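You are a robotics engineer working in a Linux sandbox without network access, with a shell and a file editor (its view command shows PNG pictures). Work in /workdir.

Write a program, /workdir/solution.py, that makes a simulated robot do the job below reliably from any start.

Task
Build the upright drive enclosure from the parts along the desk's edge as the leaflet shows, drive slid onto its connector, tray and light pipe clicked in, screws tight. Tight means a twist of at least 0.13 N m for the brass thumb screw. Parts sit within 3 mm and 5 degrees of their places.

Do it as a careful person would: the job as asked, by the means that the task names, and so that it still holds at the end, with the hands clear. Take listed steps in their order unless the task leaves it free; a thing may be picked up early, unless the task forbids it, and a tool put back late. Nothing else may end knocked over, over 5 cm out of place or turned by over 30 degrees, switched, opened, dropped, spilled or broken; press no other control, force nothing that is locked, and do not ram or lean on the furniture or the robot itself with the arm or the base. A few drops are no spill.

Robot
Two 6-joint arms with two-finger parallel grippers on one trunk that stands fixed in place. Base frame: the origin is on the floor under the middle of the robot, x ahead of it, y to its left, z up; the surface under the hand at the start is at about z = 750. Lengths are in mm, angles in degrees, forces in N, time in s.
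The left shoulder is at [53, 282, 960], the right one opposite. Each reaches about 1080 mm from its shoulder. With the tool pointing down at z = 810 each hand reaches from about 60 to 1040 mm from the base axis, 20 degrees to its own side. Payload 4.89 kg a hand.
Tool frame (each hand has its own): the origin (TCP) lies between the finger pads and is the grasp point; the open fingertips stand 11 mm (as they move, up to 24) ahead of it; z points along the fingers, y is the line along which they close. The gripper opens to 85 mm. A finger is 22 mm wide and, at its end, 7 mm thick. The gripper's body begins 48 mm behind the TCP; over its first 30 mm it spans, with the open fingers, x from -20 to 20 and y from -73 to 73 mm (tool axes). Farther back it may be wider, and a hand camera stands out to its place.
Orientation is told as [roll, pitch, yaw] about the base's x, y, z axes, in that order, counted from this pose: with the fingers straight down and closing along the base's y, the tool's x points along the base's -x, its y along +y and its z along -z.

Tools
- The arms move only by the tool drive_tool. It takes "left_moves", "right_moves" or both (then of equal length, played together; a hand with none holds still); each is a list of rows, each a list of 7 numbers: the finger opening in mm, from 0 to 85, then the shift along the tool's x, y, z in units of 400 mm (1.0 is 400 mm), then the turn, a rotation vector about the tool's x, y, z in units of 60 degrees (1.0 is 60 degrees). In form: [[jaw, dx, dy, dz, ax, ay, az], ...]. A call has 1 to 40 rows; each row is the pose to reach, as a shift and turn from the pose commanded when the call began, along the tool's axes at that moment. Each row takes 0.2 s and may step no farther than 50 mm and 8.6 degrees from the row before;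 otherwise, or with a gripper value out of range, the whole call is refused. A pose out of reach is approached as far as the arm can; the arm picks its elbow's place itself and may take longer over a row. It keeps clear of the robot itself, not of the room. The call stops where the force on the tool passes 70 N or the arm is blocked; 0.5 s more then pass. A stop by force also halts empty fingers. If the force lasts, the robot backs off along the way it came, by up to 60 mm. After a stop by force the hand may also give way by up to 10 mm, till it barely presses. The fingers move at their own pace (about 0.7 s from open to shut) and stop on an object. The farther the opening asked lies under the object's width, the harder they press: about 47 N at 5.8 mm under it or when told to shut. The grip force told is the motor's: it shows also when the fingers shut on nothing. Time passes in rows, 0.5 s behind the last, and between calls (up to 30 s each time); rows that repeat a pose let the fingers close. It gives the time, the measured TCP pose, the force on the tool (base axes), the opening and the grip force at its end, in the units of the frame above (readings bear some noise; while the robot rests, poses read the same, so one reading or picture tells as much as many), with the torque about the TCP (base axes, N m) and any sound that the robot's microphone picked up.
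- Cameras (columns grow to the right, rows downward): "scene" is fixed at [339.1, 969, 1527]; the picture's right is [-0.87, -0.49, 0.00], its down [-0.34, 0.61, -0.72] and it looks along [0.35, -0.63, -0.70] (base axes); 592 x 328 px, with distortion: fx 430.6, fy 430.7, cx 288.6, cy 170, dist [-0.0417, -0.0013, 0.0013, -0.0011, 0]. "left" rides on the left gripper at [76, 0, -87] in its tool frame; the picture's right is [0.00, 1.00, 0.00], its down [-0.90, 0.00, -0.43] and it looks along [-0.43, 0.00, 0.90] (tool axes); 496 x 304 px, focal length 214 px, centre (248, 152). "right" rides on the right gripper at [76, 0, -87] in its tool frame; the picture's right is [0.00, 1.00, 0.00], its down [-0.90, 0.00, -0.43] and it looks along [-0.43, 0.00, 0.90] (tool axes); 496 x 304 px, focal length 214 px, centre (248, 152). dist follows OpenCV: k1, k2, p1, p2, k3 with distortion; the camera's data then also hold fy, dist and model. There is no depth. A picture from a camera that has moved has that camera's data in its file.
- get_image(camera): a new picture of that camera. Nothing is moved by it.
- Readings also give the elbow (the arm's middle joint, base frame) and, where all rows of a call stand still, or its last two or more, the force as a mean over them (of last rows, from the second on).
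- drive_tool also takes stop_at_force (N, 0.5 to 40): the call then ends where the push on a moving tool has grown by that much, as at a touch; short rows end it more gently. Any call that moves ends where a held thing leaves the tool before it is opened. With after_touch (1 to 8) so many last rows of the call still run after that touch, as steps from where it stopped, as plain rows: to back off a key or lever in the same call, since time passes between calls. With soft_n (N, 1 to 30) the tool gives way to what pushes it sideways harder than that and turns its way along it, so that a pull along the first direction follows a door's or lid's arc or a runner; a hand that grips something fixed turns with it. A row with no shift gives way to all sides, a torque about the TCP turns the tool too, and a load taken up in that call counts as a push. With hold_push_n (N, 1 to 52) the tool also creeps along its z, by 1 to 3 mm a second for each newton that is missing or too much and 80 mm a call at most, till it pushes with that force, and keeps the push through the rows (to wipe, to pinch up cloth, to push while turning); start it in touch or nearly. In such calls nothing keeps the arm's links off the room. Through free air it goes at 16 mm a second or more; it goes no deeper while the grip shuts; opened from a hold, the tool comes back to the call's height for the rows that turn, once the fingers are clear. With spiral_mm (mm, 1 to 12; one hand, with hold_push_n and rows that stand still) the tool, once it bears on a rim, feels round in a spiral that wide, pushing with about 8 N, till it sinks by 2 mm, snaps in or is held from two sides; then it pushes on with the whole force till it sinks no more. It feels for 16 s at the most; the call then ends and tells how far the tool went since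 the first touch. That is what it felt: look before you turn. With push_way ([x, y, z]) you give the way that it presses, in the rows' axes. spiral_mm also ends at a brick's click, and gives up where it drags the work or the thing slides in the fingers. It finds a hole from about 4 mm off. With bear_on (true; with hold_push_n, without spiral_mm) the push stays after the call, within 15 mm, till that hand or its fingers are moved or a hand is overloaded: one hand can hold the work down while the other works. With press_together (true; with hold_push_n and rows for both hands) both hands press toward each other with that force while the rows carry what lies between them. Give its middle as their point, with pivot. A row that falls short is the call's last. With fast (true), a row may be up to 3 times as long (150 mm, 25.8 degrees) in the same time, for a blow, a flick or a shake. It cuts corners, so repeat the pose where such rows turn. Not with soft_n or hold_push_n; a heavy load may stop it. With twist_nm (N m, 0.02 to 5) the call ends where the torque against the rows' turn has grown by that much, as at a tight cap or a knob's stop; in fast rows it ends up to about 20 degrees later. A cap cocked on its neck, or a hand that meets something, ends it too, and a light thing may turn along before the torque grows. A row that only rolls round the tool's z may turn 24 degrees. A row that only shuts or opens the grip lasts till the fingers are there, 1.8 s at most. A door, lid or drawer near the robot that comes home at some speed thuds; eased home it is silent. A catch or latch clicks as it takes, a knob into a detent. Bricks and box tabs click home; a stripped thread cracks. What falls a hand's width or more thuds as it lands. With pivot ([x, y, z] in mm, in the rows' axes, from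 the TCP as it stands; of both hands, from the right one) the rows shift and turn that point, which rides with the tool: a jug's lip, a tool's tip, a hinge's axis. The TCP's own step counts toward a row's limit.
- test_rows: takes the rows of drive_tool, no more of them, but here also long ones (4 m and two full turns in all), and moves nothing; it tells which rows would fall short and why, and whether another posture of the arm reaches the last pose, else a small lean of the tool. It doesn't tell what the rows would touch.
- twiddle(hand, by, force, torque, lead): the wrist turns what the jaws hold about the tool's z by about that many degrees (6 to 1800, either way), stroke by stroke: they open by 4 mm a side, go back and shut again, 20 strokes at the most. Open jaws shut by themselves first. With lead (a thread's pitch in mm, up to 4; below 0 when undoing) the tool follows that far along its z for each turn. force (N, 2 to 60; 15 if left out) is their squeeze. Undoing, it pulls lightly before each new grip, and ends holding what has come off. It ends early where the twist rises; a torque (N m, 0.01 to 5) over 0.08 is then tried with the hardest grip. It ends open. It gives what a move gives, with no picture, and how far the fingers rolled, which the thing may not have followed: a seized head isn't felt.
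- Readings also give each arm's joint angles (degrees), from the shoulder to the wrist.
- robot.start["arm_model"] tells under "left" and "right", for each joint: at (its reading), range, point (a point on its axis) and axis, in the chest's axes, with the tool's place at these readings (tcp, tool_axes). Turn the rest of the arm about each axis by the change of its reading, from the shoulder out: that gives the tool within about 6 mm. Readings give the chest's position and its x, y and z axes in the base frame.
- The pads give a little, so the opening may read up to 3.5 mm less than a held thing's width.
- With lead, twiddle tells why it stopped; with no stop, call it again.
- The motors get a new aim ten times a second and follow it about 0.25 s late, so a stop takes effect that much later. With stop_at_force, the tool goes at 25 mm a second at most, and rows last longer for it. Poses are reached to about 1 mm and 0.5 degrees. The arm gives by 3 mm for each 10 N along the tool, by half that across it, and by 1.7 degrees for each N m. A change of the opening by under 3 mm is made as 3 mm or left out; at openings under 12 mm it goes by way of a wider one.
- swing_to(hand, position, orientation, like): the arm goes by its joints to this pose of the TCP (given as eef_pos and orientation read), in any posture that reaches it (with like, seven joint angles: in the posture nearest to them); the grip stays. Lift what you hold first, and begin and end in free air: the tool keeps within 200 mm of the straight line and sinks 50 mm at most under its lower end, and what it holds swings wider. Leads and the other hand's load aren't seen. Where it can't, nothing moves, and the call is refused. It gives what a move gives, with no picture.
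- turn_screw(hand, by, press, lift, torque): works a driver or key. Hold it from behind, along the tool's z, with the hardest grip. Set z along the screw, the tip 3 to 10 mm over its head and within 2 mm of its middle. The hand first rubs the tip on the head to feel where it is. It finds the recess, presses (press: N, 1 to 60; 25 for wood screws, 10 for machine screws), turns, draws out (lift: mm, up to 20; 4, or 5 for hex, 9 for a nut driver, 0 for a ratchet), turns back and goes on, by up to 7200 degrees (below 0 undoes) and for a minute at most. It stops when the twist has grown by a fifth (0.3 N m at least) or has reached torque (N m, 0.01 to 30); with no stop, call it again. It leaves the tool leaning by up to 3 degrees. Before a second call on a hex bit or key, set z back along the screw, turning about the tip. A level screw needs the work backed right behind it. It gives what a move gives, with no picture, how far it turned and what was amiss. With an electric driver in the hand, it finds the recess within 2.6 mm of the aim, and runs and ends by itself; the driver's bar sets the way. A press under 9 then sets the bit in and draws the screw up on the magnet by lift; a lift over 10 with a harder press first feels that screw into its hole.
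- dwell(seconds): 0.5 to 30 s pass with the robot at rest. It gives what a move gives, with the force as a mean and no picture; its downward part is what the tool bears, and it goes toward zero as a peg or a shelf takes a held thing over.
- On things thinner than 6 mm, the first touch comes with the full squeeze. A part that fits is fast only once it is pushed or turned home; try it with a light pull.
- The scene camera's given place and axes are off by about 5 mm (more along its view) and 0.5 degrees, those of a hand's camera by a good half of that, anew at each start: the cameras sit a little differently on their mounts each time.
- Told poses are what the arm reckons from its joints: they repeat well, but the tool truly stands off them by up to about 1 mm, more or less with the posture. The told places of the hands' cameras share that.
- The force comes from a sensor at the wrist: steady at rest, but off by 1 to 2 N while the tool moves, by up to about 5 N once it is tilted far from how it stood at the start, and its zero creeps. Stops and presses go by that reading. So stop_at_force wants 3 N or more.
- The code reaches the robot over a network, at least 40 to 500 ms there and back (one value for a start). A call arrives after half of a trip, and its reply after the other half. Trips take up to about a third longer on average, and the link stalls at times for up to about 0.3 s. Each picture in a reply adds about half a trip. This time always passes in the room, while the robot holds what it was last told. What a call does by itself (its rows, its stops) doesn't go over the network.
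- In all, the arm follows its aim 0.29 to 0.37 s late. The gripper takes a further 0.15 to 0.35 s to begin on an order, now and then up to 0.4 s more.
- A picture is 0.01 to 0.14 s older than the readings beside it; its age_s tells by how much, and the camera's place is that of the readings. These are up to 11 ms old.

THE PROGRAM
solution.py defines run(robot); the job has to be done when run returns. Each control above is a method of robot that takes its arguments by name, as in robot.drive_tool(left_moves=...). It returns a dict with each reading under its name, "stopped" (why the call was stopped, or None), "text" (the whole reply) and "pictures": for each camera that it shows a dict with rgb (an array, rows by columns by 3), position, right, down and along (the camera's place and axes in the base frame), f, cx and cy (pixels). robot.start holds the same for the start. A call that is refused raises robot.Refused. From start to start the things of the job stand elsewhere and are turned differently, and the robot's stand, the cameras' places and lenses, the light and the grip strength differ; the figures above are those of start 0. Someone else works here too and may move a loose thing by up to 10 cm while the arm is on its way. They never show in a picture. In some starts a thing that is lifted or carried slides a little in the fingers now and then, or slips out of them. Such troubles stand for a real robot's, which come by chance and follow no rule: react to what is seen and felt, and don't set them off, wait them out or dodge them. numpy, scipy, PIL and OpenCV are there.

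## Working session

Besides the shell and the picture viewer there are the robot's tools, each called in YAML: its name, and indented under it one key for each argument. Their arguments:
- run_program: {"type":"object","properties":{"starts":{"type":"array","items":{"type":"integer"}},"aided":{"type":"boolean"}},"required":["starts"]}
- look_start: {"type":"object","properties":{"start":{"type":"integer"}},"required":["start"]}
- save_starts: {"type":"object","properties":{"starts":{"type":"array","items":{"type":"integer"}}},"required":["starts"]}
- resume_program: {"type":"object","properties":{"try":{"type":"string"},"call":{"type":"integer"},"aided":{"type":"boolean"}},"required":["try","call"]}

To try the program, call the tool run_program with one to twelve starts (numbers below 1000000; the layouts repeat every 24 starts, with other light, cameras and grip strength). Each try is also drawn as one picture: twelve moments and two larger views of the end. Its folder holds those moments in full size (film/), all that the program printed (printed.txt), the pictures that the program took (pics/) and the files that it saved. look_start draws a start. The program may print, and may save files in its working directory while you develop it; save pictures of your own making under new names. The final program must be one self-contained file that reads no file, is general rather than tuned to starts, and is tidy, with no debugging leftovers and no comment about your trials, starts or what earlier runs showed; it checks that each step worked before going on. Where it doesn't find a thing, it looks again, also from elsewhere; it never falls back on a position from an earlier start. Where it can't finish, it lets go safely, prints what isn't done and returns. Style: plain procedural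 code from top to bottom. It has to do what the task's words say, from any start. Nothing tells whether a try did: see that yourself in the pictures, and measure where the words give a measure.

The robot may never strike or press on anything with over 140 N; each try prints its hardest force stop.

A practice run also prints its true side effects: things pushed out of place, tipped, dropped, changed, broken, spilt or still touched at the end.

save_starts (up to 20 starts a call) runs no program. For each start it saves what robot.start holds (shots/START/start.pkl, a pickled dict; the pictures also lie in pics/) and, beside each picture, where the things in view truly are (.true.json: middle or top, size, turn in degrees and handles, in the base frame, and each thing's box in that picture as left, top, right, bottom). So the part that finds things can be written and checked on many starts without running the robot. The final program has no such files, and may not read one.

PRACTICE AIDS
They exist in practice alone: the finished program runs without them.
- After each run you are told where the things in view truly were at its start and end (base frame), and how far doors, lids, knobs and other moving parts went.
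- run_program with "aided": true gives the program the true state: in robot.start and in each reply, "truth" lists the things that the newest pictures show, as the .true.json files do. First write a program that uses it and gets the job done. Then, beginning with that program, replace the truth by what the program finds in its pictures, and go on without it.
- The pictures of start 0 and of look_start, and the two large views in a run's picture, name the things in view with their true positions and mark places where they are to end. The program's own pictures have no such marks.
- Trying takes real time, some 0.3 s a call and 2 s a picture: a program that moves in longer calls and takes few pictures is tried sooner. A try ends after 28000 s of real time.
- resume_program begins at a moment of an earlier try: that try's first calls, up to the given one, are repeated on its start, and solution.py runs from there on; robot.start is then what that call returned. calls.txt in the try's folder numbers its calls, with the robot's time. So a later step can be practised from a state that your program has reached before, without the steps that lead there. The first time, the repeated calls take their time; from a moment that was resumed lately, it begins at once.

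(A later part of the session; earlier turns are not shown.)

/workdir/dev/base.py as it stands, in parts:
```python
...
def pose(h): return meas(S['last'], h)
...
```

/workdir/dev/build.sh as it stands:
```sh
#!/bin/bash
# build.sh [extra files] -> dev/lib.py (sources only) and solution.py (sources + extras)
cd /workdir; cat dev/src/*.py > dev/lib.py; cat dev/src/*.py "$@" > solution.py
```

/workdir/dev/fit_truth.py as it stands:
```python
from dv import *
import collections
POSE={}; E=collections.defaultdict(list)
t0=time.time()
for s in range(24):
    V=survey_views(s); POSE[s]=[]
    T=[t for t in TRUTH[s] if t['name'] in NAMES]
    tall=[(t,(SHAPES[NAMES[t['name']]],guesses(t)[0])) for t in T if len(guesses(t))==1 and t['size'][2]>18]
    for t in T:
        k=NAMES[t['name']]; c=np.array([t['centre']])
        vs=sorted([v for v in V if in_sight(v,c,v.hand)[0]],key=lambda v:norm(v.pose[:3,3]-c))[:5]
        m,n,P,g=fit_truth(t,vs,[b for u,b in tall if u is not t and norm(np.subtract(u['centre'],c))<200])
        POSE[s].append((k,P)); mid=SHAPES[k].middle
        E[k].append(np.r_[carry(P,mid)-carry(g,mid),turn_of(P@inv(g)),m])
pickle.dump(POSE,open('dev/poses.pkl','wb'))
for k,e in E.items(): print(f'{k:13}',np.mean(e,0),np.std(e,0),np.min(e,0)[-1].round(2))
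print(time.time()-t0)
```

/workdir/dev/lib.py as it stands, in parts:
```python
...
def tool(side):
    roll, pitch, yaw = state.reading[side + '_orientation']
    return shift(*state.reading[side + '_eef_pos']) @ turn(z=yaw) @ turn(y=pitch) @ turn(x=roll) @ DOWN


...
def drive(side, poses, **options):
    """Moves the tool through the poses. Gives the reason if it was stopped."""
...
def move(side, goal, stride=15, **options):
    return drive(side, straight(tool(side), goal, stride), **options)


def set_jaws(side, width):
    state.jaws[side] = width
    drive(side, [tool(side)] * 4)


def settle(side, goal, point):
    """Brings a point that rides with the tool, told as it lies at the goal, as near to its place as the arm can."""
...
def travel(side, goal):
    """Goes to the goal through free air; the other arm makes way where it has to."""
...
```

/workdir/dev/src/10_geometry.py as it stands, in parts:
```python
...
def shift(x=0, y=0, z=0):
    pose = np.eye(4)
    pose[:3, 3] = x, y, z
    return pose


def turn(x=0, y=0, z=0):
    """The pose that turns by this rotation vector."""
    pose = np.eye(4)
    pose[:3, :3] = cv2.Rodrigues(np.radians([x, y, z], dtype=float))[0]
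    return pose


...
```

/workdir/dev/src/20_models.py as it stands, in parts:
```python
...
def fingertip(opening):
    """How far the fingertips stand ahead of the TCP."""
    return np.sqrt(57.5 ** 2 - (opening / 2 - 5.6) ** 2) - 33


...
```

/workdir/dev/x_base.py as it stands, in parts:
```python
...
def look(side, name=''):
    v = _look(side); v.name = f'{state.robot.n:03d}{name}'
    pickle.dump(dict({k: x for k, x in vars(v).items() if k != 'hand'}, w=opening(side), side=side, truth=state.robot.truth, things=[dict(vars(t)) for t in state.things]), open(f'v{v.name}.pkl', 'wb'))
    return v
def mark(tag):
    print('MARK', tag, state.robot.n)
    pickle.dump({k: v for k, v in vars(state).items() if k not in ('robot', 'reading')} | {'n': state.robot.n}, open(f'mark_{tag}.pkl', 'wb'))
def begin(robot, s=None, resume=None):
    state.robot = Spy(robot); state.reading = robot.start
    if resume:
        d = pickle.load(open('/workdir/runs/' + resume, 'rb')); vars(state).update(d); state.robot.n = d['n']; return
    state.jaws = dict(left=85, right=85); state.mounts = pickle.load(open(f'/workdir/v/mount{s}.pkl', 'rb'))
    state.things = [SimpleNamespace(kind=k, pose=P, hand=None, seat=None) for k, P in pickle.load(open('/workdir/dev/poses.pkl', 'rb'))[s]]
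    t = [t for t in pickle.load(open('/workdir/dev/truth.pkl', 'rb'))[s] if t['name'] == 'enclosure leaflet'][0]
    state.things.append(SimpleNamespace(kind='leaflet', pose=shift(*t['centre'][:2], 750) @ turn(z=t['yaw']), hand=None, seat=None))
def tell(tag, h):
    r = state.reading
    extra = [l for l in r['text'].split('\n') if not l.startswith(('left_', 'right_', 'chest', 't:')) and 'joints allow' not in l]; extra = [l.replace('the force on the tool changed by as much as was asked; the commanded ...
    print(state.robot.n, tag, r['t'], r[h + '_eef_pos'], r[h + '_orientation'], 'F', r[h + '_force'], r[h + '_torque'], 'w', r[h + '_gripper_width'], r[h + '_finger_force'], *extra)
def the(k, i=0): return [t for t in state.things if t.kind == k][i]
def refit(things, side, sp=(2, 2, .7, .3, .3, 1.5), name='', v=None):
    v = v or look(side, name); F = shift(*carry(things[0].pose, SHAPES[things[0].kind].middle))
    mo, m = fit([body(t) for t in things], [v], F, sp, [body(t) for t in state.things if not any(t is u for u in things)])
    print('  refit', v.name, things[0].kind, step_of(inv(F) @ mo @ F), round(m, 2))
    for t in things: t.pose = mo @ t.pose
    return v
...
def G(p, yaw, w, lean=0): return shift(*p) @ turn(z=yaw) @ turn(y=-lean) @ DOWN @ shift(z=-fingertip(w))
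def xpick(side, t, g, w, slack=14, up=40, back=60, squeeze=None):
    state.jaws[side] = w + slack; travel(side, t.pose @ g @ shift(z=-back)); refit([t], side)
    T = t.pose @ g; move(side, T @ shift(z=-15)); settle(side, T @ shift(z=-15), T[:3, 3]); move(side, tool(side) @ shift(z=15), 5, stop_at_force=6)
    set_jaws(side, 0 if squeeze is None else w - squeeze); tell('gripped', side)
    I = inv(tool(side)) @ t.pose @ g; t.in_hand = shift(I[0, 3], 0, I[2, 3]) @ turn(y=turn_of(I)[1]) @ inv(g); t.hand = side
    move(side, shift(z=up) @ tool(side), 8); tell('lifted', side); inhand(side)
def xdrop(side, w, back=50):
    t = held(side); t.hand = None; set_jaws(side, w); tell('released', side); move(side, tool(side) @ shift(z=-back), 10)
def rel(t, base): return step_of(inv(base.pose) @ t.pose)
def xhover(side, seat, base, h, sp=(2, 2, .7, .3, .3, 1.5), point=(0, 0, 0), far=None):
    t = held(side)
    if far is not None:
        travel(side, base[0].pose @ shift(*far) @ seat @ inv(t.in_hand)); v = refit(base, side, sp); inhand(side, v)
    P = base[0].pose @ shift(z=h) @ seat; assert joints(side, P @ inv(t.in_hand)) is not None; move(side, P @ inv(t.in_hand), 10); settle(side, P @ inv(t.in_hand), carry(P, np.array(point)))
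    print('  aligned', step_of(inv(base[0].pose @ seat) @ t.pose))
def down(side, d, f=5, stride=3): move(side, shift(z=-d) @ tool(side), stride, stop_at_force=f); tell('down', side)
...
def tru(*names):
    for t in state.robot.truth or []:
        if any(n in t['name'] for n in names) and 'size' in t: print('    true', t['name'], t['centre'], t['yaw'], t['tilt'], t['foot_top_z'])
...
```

```bash
cd /workdir
(dev/py dev/fit_truth.py > /tmp/o1 2>&1 &) ; cat > dev/x11.py <<'E'
def run(robot):
    begin(robot, resume='014_start18/mark_pad1.pkl'); R, L = 'right', 'left'
    stand, tray = the('stand'), the('tray'); base = [tray, stand, the('pad', 0)]; p = the('pad', 1); print(rel(p, tray))
    def rub(x, way):
        set_jaws(L, 0); T = tray.pose @ G((x - 2 * way[0], -1.5 * way[1], 23), 0, 0); travel(L, shift(z=40) @ T); move(L, T, 8, stop_at_force=6); settle(L, T, T[:3, 3])
        down(L, 12, 5, 1.5); T = tool(L); print((inv(tray.pose) @ T)[:3, 3] - (0, 0, fingertip(0)))
        drive(L, [shift(*tray.pose[:3, :3] @ way * min(3.5, max(0, i - 3) * .5)) @ T for i in range(14)], hold_push_n=5); tell('rubbed', L); print((inv(tray.pose) @ tool(L))[:3, 3] - (0, 0, fingertip(0)))
        move(L, shift(z=50) @ tool(L)); set_jaws(L, 60); p.pose = tray.pose @ shift(x, 0, 4); v = refit(base, L); refit([p], L, (1.5, 1.5, 1.5, 3, 3, 3), v=v); print(rel(p, tray)); tru('pad')
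    rub(-10, np.array([-1., 0, 0])); base.append(p)
    p = the('pad', 2); g = G((0, 0, 6), -90, 24, 8)
    xpick(L, p, g, 24, up=60, back=45)
    seat = shift(-62.3, 1.4, 4) @ turn(z=-90)
    xhover(L, seat, base, 28, far=(0, 0, 70)); v = refit(base, L); xhover(L, seat, base, 19.5); look(L); tru('pad'); mark('pad_over'); xdrop(L, 34, 40); p.pose = tray.pose @ seat
    v = refit(base, L); refit([p], L, (1.5, 1.5, 1.5, 3, 3, 3), v=v); print(rel(p, tray), (inv(tray.pose) @ p.pose)[:3, 2]); tru('pad', 'upright tray'); mark('pad_dropped')
E
dev/build.sh dev/x_base.py dev/x11.py
```

```text
(no output)
```

resume_program:
  try: "014_start18"
  call: 123
  aided: true

```text
start 18: the program ran to its end; ended at 276 s after 35 calls; force stops 0; side effects: none; picture: runs/026_start18/film.png
truly, at the start (base frame, mm): enclosure stand middle [833.0, 37.0, 758.0], turned -97.0 degrees; damper pad middle [694.0, -2.0, 755.0], turned -76.0 degrees; damper pad middle [642.0, 259.0, 755.0], turned 35.0 degrees; bridge board middle [707.0, -275.0, 802.0], turned 0.0 degrees; locking wedge middle [707.0, -229.0, 806.0], turned -90.0 degrees; drive rail middle [888.0, -135.0, 757.0], turned -74.0 degrees; upright sleeve middle [817.0, 269.0, 810.0], turned -86.0 degrees; upright tray middle [807.0, -230.0, 813.0], turned 81.0 degrees; archive drive middle [729.0, 217.0, 805.0], turned 3.0 degrees; brass thumb screw middle [683.0, 4.0, 771.0], turned -113.0 degrees; brass thumb screw middle [661.0, -46.0, 761.0], turned -107.0 degrees; light pipe middle [634.0, 105.0, 756.0], turned -89.0 degrees; archive drive holder middle [729.0, 217.0, 761.0], turned -87.0 degrees; enclosure leaflet middle [776.0, 632.0, 883.0], turned -80.0 degrees; enclosure parts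 holder middle [707.0, -184.0, 760.0], turned -90.0 degrees; hard drive middle [985.0, 525.0, 763.0], turned -86.0 degrees
truly, at the end (base frame, mm): enclosure stand middle [821.0, -15.0, 758.0], turned -91.0 degrees; damper pad middle [821.0, -54.0, 769.0], turned -90.0 degrees; damper pad middle [822.0, 46.0, 773.0], turned -178.0 degrees; damper pad middle [822.0, -5.0, 771.0], turned 90.0 degrees; bridge board middle [707.0, -275.0, 802.0], turned 0.0 degrees; locking wedge middle [707.0, -229.0, 806.0], turned -90.0 degrees; drive rail middle [888.0, -135.0, 757.0], turned -74.0 degrees; upright sleeve middle [817.0, 269.0, 810.0], turned -86.0 degrees; upright tray middle [821.0, -15.0, 823.0], turned -90.0 degrees; archive drive middle [729.0, 217.0, 805.0], turned 3.0 degrees; brass thumb screw middle [639.0, -129.0, 761.0], turned -113.0 degrees; brass thumb screw middle [661.0, -46.0, 761.0], turned -107.0 degrees; light pipe middle [634.0, 105.0, 756.0], turned -89.0 degrees; rail holder middle [752.0, 40.0, 755.0], turned -90.0 degrees; archive drive holder middle [729.0, 217.0, 761.0], turned -87.0 degrees; enclosure parts holder middle [707.0, -184.0, 760.0], turned -90.0 degrees
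[  -9.11    0.09    4.39   13.33   -0.34 -179.43]
131 down 229.3 [821.2, -6.2, 801.5] [-0.1, 0.2, -90.4] F [-0.3, -0.3, 0.8] [-0.02, 0.0, 0.02] w 0.0 36.7 stopped in row 7 (left hand): force
[-7.81  0.01 18.05]
132 rubbed 232.8 [821.2, -6.1, 801.4] [0.0, 0.1, -90.4] F [-1.1, -6.6, 4.7] [-0.01, -0.01, 0.05] w 0.0 37.0
[-7.91  0.01 17.95]
  refit 135 tray [-0.08 -0.98 -0.66 -0.3  -0.18 -0.11] 0.59
  refit 135 pad [ 0.02 -1.69  0.83 -5.16  0.45 -0.37] 0.77
[-9.14 -0.14  5.56 -0.61 -4.87 -0.25]
    true damper pad [821.0, -54.0, 769.0] -90.0 0 [764.0, 774.0]
    true damper pad [822.0, -5.0, 771.0] 90.0 9 [764.0, 778.0]
  refit 137 pad [-0.09 -0.18 -0.39  0.02 -0.06 -0.47] 0.72
141 gripped 249.6 [878.2, 218.5, 781.3] [-0.1, -7.4, -174.8] F [0.4, -0.2, 0.9] [-0.01, 0.06, 0.02] w 22.8 46.1
142 lifted 251.9 [878.0, 218.8, 841.4] [-0.1, -7.4, -174.8] F [0.5, -0.1, -0.5] [0.01, 0.08, -0.02] w 22.8 47.1
  inhand 143_held [-0.31  0.01  0.15  0.01  0.17 -0.02] 0.55
  refit 146 tray [ 0.09  1.03  0.91  0.2  -0.04  0.03] 0.64
  inhand 146 [-0.51  0.04  0.36 -0.01  0.18 -0.  ] 0.66
  aligned [ 0.01 -0.27 28.52  0.36 -0.06  0.06]
  refit 151 tray [-0.12  0.41 -0.51 -0.08 -0.03 -0.03] 0.65
  aligned [-0.14  0.19 19.12  0.27  0.11  0.06]
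    true damper pad [821.0, -54.0, 769.0] -90.0 0 [764.0, 774.0]
    true damper pad [823.0, 47.0, 788.0] 180.0 1 [783.0, 793.0]
    true damper pad [822.0, -5.0, 771.0] 90.0 9 [764.0, 778.0]
MARK pad_over 155
156 released 273.8 [822.9, 43.8, 814.0] [-0.4, -7.7, 89.8] F [-0.2, 0.3, 0.2] [-0.06, 0.0, 0.01] w 33.7 0.1
  refit 158 tray [ 0.31  0.12  0.13 -0.01  0.07  0.01] 0.7
  refit 158 pad [-1.04  1.29  0.27 -6.42 -3.29  2.31] 0.65
[-62.92   0.42   4.2    7.63  -2.33 -87.54] [-0.11 -0.06  0.99]
    true damper pad [821.0, -54.0, 769.0] -90.0 0 [764.0, 774.0]
    true damper pad [822.0, 46.0, 773.0] -178.0 14 [764.0, 782.0]
    true damper pad [822.0, -5.0, 771.0] 90.0 9 [764.0, 778.0]
    true upright tray [821.0, -15.0, 823.0] -90.0 0 [760.0, 886.0]
MARK pad_dropped 158
```

```bash
cd /workdir && wc -l dev/src/*.py && cat dev/src/10_geometry.py dev/src/20_models.py
```

```text
  139 dev/src/10_geometry.py
   69 dev/src/20_models.py
  123 dev/src/30_fit.py
   44 dev/src/35_calibrate.py
  131 dev/src/40_find.py
  207 dev/src/50_arm.py
  713 total
"""Builds the upright drive enclosure with two arms, guided by the hand cameras.

Lengths are in mm, angles in degrees and forces in N. A pose is a 4 x 4 matrix,
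a shape is a union of convex solids, and a body is a pair of shape and pose.
"""
import functools
import itertools
from types import SimpleNamespace

import cv2
import numpy as np
from numpy.linalg import inv, norm
from scipy.optimize import least_squares
from scipy.spatial import ConvexHull, cKDTree
from scipy.spatial.transform import Rotation


# ---------------------------------------------------------------- geometry

def shift(x=0, y=0, z=0):
    pose = np.eye(4)
    pose[:3, 3] = x, y, z
    return pose


def turn(x=0, y=0, z=0):
    """The pose that turns by this rotation vector."""
    pose = np.eye(4)
    pose[:3, :3] = cv2.Rodrigues(np.radians([x, y, z], dtype=float))[0]
    return pose


def turn_of(pose):
    return Rotation.from_matrix(pose[:3, :3]).as_rotvec(degrees=True)


def nudge(step):
    """The pose made of a shift and a rotation vector, given as six numbers."""
    return shift(*step[:3]) @ turn(*step[3:])


def step_of(pose):
    return np.r_[pose[:3, 3], turn_of(pose)]


def carry(pose, points):
    return points @ pose[:3, :3].T + pose[:3, 3]


def unit(vectors):
    return vectors / (norm(vectors, axis=-1, keepdims=True) + 1e-9)


def box(xs, ys, zs):
    """The corners of a box; a single number stands for a width about zero."""
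    spans = [span if np.ndim(span) else (-span / 2, span / 2) for span in (xs, ys, zs)]
    return np.array(list(itertools.product(*spans)), float)


def ring(diameter, z, x=0, y=0, sides=16):
    angles = np.arange(sides) * 2 * np.pi / sides
    return np.c_[x + diameter / 2 * np.cos(angles), y + diameter / 2 * np.sin(angles), np.full(sides, z)]


def rod(diameter, zs, x=0, y=0, sides=16):
    return np.vstack([ring(diameter, z, x, y, sides) for z in zs])


def both_sides(*solids):
    return [corners * (1, side, 1) for corners in solids for side in (1, -1)]


def make_shape(*solids, marks=(), spacing=2.5, colour=(185, 185, 185)):
    """The faces of convex solids, and points along their edges and along loops drawn on them."""
    planes, edges = [], []
    for corners in solids:
        hull = ConvexHull(corners)
        planes.append(np.unique(hull.equations.round(5) + 0.0, axis=0))
        for face, corner in np.ndindex(hull.neighbors.shape):
            other = hull.neighbors[face, corner]
            normals = hull.equations[[face, other], :3]
            if face < other and normals[0] @ normals[1] < 0.999:
                edges.append([*corners[np.delete(hull.simplices[face], corner)], *normals])
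    for loop in marks:
        normal = unit(np.cross(loop[1] - loop[0], loop[2] - loop[1]))
        edges += [[a, b, normal, normal] for a, b in zip(loop, np.roll(loop, -1, axis=0))]
    edges = np.array(edges)
    counts = np.ceil(norm(edges[:, 1] - edges[:, 0], axis=1) / spacing).astype(int)
    share = np.concatenate([(np.arange(count) + 0.5) / count for count in counts])[:, None]
    start, end, first, second = np.repeat(edges, counts, axis=0).transpose(1, 0, 2)
    corners = np.vstack(solids)
    middle = (corners.min(axis=0) + corners.max(axis=0)) / 2
    shape = SimpleNamespace(solids=solids, corners=corners, middle=middle, planes=np.vstack(planes),
                            radius=norm(corners - middle, axis=1).max(), colour=np.float32(colour),
                            firsts=np.cumsum([0] + [len(faces) for faces in planes[:-1]]))
    points = start + share * (end - start)
    bend = (first * second).sum(axis=1)
    across, left, right = (distance(shape, points + 0.1 * way) > 0
                           for way in (first + second, first - second, second - first))
    real = across & ((bend > 0.999) | (left & right))
    shape.points, shape.along = points[real], unit(end - start)[real]
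    shape.normals = np.stack([first, second])[:, real]
    shape.rounded = ((bend > 0.85) & (bend < 0.999))[real]
    return shape


def distance(shape, points):
    """How far points, in the shape's own frame, lie outside it at least."""
    heights = shape.planes[:, :3] @ points.T + shape.planes[:, 3:]
    return np.maximum.reduceat(heights, shape.firsts).min(axis=0)


def gap(bodies, others, enough=12):
    """The least distance between two groups of bodies, told up to `enough`."""
    least = enough
    for one, other in itertools.product(bodies, others):
        (a, a_pose), (b, b_pose) = one, other
        if norm(carry(a_pose, a.middle) - carry(b_pose, b.middle)) > a.radius + b.radius + least:
            continue
        for (a, a_pose), (b, b_pose) in (one, other), (other, one):
            points = carry(inv(b_pose) @ a_pose, a.points)
            near = (abs(points - b.middle) < b.corners.max(axis=0) - b.middle + enough).all(axis=1)
            if near.any():
                least = min(least, distance(b, points[near]).min())
    return least


def screened(body, eye, points, margin):
    """Which points the body, grown by the margin, hides from the eye."""
    shape, pose = body
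    planes = shape.planes @ inv(pose)
    near = (planes[:, :3] @ eye + planes[:, 3] - margin)[:, None]
    far = planes[:, :3] @ points.T + planes[:, 3:] - margin
    crossing = near / (near - far + 1e-9)
    enter = np.where(near > 0, np.where(far > 0, 2, crossing), 0)
    leave = np.where((near <= 0) & (far > 0), crossing, 1)
    return (np.maximum.reduceat(enter, shape.firsts) < np.minimum.reduceat(leave, shape.firsts)).any(axis=0)


# ---------------------------------------------------------------- the parts

# Each part's frame is parallel to the tray's once it is fitted: x toward the thick post, z up.
DESK = 750
PEGS, POCKETS, SCREW_HOLES, PIPE_HOLE = (-36, 15), (-62, -10, 40), (-104, 104), 68
ARROWS = {'stand': np.array([(59, -36.5, 10), (69.5, -32, 10), (59, -27.5, 10)]),
          'sleeve': np.array([(28, -7.5, 120), (47, 0, 120), (28, 7.5, 120)])}
SHAPES = {
    'stand': make_shape(box(148.6, 82.6, (0, 9.5)), *(np.vstack([rod(9, (9.5, 14.5), x), ring(6, 17, x)]) for x in PEGS),
                        marks=[ARROWS['stand']]),
    'tray': make_shape(
        box(226, 41, (0, 7.5)), box((-113, -95), 34.4, (7.5, 112.5)), box((79, 113), 34.4, (7.5, 112.5)),
        box((-113, -95), 32.6, (112.5, 126)), box((79, 113), 32.6, (112.5, 126)),
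        *both_sides(np.vstack([box((-95, 64), (13.8, 17.2), (7.5, 24.5)), box((-95, 64), (16.9, 17.2), (7.5, 26.7))]),
                    box((64, 79), (15.6, 17.2), (7.5, 28))),
        marks=[*(ring(5, 126, x) for x in SCREW_HOLES), *(ring(9.7, 7.5, x) for x in PEGS),
               *(box(25.3, 25.3, (7.5, 7.5))[[0, 4, 6, 2]] + (x, 0, 0) for x in POCKETS)]),
    'pad': make_shape(box(24, 24, (0, 10)), spacing=1.5, colour=(95, 170, 220)),
    'board': make_shape(box(13, 30, (0, 96)), box((-14, -6.5), (7.2, 11.1), (16, 58.5)), colour=(110, 180, 135)),
    'drive': make_shape(np.vstack([box((-70.7, 73.5), (-10.4, 12.9), (0, 101.6)), box(147, (-10.4, 12.9), (5, 96.6))]),
                        box(138, (-13, -10.4), (4, 97.6)), marks=[ring(3.1, 101.6, x, 6.6) for x in (-56.5, 3.5, 45)]),
    'wedge': make_shape(box(10.9, 24, (0, 104)), colour=(240, 190, 130)),
    'rail': make_shape(box(124, 12, (0, 10)), rod(3, (-4, 0), -50.8), rod(3, (-4, 0), 50.8), colour=(236, 212, 90)),
    'sleeve': make_shape(box(226, 40.5, (118, 120)), *both_sides(box(226, (18.2, 20.25), (0, 118))),
                         marks=[ARROWS['sleeve'], ring(6.3, 120, PIPE_HOLE), *(ring(5.7, 120, x) for x in SCREW_HOLES)]),
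    'screw': make_shape(np.vstack([ring(18.3, 12, sides=24), ring(19.5, 0, sides=24)]), rod(4.5, (-11, 0)),
                        spacing=1.5, colour=(205, 175, 65)),
    'pipe': make_shape(np.vstack([rod(13, (0, 9.2)), ring(9.5, 11)]), np.vstack([rod(6, (-12.6, 0)), ring(3.8, -15)]),
                       spacing=1.2),
    'rail holder': make_shape(box(140, 24, (0, 10))),
    'parts holder': make_shape(box(220, 50, (0, 20))),
    'drive holder': make_shape(*both_sides(box(164, (15, 30), (0, 22))), box((-82, -75), 30, (0, 22)),
                               box((75, 82), 30, (0, 22))),
    'leaflet': make_shape(np.vstack([box(420, 193, (0, 3)), box(420, (57, 57), (265, 265))]), spacing=6),
}


# ---------------------------------------------------------------- the robot's shape

SIDES = {'left': 1, 'right': -1}
DOWN = turn(y=180)
CAMERA = shift(76, 0, -87) @ turn(y=-25.5) @ turn(z=90)
PALM = make_shape(rod(79, (-142, -78), sides=12), rod(92, (-200, -142), sides=8),
                  carry(CAMERA, box(46, 46, (-30, 2))),
                  box((30, 95), 40, (-150, -105)), spacing=8)
WRIST = make_shape(rod(116, (-60, 62), sides=8), spacing=12)
FOREARM = make_shape(rod(116, (-55, 447), sides=8), spacing=20)


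def fingertip(opening):
    """How far the fingertips stand ahead of the TCP."""
    return np.sqrt(57.5 ** 2 - (opening / 2 - 5.6) ** 2) - 33


@functools.lru_cache(maxsize=None)
def fingers(opening):
    y, z = opening / 2, fingertip(opening)
    back = [(y + 8, z - 6), (y + 13, z - 17), (y + 15, z - 38), (y + 8, z - 38)]
    links = [(y + 1, z - 38), (y + 15, z - 38), (y + 31, z - 47), (63 + y / 7, -64 - y / 2), (63, -92), (5, -80)]
    return make_shape(*both_sides(box(22, (y, y + 8), (z - 38, z)),
                                  np.array([(x, *corner) for x in (-8, 8) for corner in back]),
                                  np.array([(x, *corner) for x in (-20, 20) for corner in links])),
                      box(64, 62, (-90, -71)), spacing=4)


def hand_bodies(tool, opening):
    return [(fingers(round(opening)), tool), (PALM, tool)]
```

```bash
cd /workdir && cat dev/src/30_fit.py dev/src/35_calibrate.py
```

```text
# ---------------------------------------------------------------- fitting shapes to pictures

LIGHT = ((np.arange(256) / 64) ** 2.2).astype(np.float32)


def project(view, points):
    """Pixels and depths of points of the base frame."""
    local = carry(inv(view.pose), points)
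    return view.f * local[..., :2] / np.maximum(local[..., 2:], 1) + view.centre, local[..., 2]


def colours_at(image, pixels):
    return cv2.remap(image, pixels.astype(np.float32), None, cv2.INTER_CUBIC, borderMode=cv2.BORDER_REPLICATE)


def in_sight(view, points, screens=()):
    """Which points lie within the picture, with neither the fingers nor the screens before them."""
    pixels, depth = project(view, points)
    seen = (depth > 25) & (abs(pixels - view.centre) < view.centre - 3).all(axis=1)
    for body in *view.hand, *screens:
        if seen.any():
            seen[seen] = ~screened(body, view.pose[:3, 3], points[seen], 0.8)
    return seen


def make_view(rgb, hand, mount, width, f, centre):
    """A picture, with the poses of the hand and its camera, and the pixels that the fingers leave clear."""
    view = SimpleNamespace(rgb=rgb, tool=hand, pose=hand @ mount, f=f, centre=centre, hand=hand_bodies(hand, width)[:1])
    rows, columns = np.mgrid[2:rgb.shape[0]:4, 2:rgb.shape[1]:4]
    rays = np.dstack([columns - centre[0], rows - centre[1], 0 * rows + f]).reshape(-1, 3)
    clear = ~screened(view.hand[0], view.pose[:3, 3], carry(view.pose, rays), 1).reshape(rows.shape)
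    view.clear = cv2.resize(clear.astype(np.uint8), rgb.shape[1::-1])
    return view


def visible_edges(bodies, view, screens=()):
    """Points on the edges in sight, the edges' directions, and which of them border a face that is lit from above."""
    eye, edges = view.pose[:3, 3], []
    for shape, pose in bodies:
        points = carry(pose, shape.points)
        facing = (shape.normals * (carry(inv(pose), eye) - shape.points)).sum(axis=2) > 0
        seen = np.where(shape.rounded, facing[0] != facing[1], facing[0] | facing[1])
        for body in bodies:
            seen[seen] = ~screened(body, eye, points[seen], -0.05)
        seen[seen] = in_sight(view, points[seen], screens)
        lit = (facing & (shape.normals @ pose[2, :3] > 0.6)).any(axis=0)
        edges.append((points[seen], shape.along[seen] @ pose[:3, :3].T, lit[seen]))
    return [np.concatenate(column) for column in zip(*edges)]


def edges_across(view, pixels, tangents, normals, reach):
    """Offsets and weights of the picture's edges that cross the normals within `reach` pixels."""
    offsets = np.arange(-reach - 1.5, reach + 1.6, 0.5)
    lines, image = pixels[:, None] + offsets[:, None] * normals[:, None], LIGHT[view.rgb]
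    strips = np.array([colours_at(image, lines + aside * tangents[:, None]) for aside in (-1.2, 0, 1.2)])
    profile = strips.mean(axis=0)
    rise = norm(profile[:, 3:] - profile[:, :-3], axis=2)
    before, here, after = rise[:, :-2], rise[:, 1:-1], rise[:, 2:]
    skew = norm(strips[2] - strips[0], axis=2)[:, 2:-3]
    level = (abs(profile[:, 4:-1] + profile[:, 1:-4]).mean(axis=2) / 2 + 0.03) ** 0.77
    contrast = np.maximum(0, (here - 0.6 * skew) / level - 0.1) * ((here > before) & (here >= after))
    strongest = cv2.dilate(contrast, np.ones((1, 11)))
    weights = contrast / (contrast + 0.2) * np.minimum(1, 2.5 * contrast / (strongest + 1e-6)) ** 2
    places = offsets[2:-3] + 0.25 + 0.25 * ((after - before) / (2 * here - before - after + 1e-9)).clip(-1, 1)
    best = np.argsort(-weights, axis=1)[:, :2 + reach // 3]
    return np.take_along_axis(places, best, axis=1), np.take_along_axis(weights, best, axis=1)


def edge_cues(view, points, along, lit, frame, reach):
    """For each expected edge point: how a step in the frame moves it, the edges found near it, and its trust."""
    pixels, _ = project(view, points)
    runs = project(view, points + along)[0] - pixels
    tangents = unit(runs)
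    normals = tangents[:, ::-1] * (1, -1)
    slopes = [((project(view, carry(frame @ nudge(step) @ inv(frame), points))[0] - pixels) * normals).sum(axis=1)
              for step in 0.01 * np.eye(6)]
    places, weights = edges_across(view, pixels, tangents, normals, reach)
    near = cKDTree(pixels).query(pixels, 12)[1] % len(pixels)
    apart = ((pixels[near] - pixels[:, None]) * normals[:, None]).sum(axis=2)
    rival = ((abs((tangents[near] * tangents[:, None]).sum(axis=2)) > 0.95)
             & (norm(np.cross(points[near] - points[:, None], along[:, None]), axis=2) > 0.8))
    merged = (rival & (abs(apart) < 2) & (lit[near] >= lit[:, None])).any(axis=1)
    trust = np.minimum(1, 1.5 * norm(runs, axis=1)) * np.where(merged, 0.05, np.where(lit, 1, 0.5))
    if reach <= 3:
        claimed = abs(places[..., None] - apart[:, None]) + 1 < abs(places[..., None])
        weights = weights * ~(claimed & rival[:, None]).any(axis=2)
    return 100 * np.array(slopes).T, places, weights * trust[:, None], trust


def fit(bodies, views, frame, spread, screens=()):
    """Finds the rigid motion, within about `spread` in the frame's axes, that lays the bodies on the pictures' edges.

    Gives the motion and the share of their edges that the pictures bear out.
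    """
    spread = np.array(spread, float)
    total, match = np.zeros(6), 0.0
    depth = min(norm(carry(pose, shape.middle) - view.pose[:3, 3]) for view in views for shape, pose in bodies)
    widest = int(np.clip(2.5 * spread[:3].max() * views[0].f / depth + 3, 4, 18))
    for reach, widths in (widest, (2.5, 2, 1.5, 1, 1, 0.7)), (3, (1.2, 0.8, 0.6)), (3, (0.6, 0.5, 0.5)):
        motion = frame @ nudge(total) @ inv(frame)
        moved = [(shape, motion @ pose) for shape, pose in bodies]
        edges = [(view, *visible_edges(moved, view, screens)) for view in views]
        cues = [edge_cues(*seen, motion @ frame, reach) for seen in edges if len(seen[1]) >= 8]
        if not cues:
            return np.eye(4), 0.0
        every = 1 + sum(len(cue[0]) for cue in cues) // (500 if reach > 3 else 2000)
        slopes, places, weights, trust = (np.concatenate(column)[::every] for column in zip(*cues))
        steps = np.random.default_rng(0).normal(size=(60 if reach > 3 else 1, 6)) * spread
        steps[0] = 0
        for width in widths:
            misses = places - (steps @ slopes.T)[..., None]
            pulls = weights * np.exp(-0.5 * (misses / width) ** 2)
            miss = np.take_along_axis(misses, pulls.argmax(axis=2)[..., None], axis=2)[..., 0]
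            pull = pulls.max(axis=2)
            stiffness = (slopes.T * pull[:, None]) @ slopes + np.diag(spread ** -2)
            force = (pull * miss) @ slopes - (total + steps) / spread ** 2
            steps = steps + np.linalg.solve(stiffness, force[..., None])[..., 0]
        matches = pull.sum(axis=1) / (trust.sum() + 2)
        best = np.argmax(matches - 0.003 * (((total + steps) / spread) ** 2).sum(axis=1))
        total, match = step_of(nudge(total) @ nudge(steps[best])), matches[best]
    return frame @ nudge(total) @ inv(frame), match


def mount_from_fingers(views, mount, offsets):
    """The camera's pose on its hand, shifted until the bright sides of the open fingers are where they are seen."""
    sides = make_shape(*both_sides(box((7, 11.4), (43.75, 49), (-26.5, 7.3))), spacing=1)
    from_hand = [SimpleNamespace(**{**vars(view), 'pose': mount, 'hand': []}) for view in views]
    guesses = [shift(*offset) for offset in itertools.product(offsets, repeat=3)]
    fits = [(*fit([(sides, guess)], from_hand, guess, (2, 2, 2, 0.001, 0.001, 0.001)), guess) for guess in guesses]
    motion, _, guess = max(fits, key=lambda result: result[1])
    return inv(motion @ guess) @ mount


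def mount_from_parallax(views, mount):
    """The camera's pose on its hand, turned about the fingers until the rays to features seen twice meet."""
    sift = cv2.SIFT_create(1200, contrastThreshold=0.012, enable_precise_upscale=True)
    features, pairs = [], []
    for view in views:
        keys, codes = sift.detectAndCompute(cv2.cvtColor(view.rgb, cv2.COLOR_RGB2GRAY), cv2.erode(view.clear, disc(6)))
        rays = np.array([[*(key.pt - view.centre) / view.f, 1] for key in keys])
        ways = rays @ view.pose[:3, :3].T
        spots = view.pose[:3, 3] + ways * (DESK - view.pose[2, 3]) / ways[:, 2:]
        features.append(SimpleNamespace(tool=view.tool, rays=rays, codes=codes, spots=spots))
    for a, b in itertools.combinations(features, 2):
        near = norm(a.spots[:, None] - b.spots, axis=2) < 40
        pairs += [(a.rays[match.queryIdx], b.rays[match.trainIdx], inv(a.tool) @ b.tool)
                  for match in cv2.BFMatcher().match(a.codes, b.codes, near.astype(np.uint8)) if match.distance < 230]
    first, second, between = (np.array(column) for column in zip(*pairs))

    def turned(angles):
        return shift(9, 0, -10) @ turn(*angles) @ shift(-9, 0, 10) @ mount

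    def misses(angles):
        relative = inv(turned(angles)) @ between @ turned(angles)
        essential = np.cross(relative[:, :3, 3:], relative[:, :3, :3], axis=1)
        line_a, line_b = np.einsum('nij,nj->ni', essential, second), np.einsum('nij,ni->nj', essential, first)
        return views[0].f * (first * line_a).sum(axis=1) / norm(np.c_[line_a[:, :2], line_b[:, :2]], axis=1)

    guess = min(itertools.product(np.arange(-0.9, 1, 0.3), repeat=3), key=lambda angles: np.minimum(abs(misses(angles)), 1).sum())
    return turned(guess + least_squares(lambda more: misses(guess + more), np.zeros(3), loss='cauchy', f_scale=0.3).x)


def calibrate(views):
    rough = mount_from_fingers(views[:4], CAMERA, (-5, 0, 5))
    return mount_from_fingers(views, mount_from_parallax(views, rough), (0,))
```

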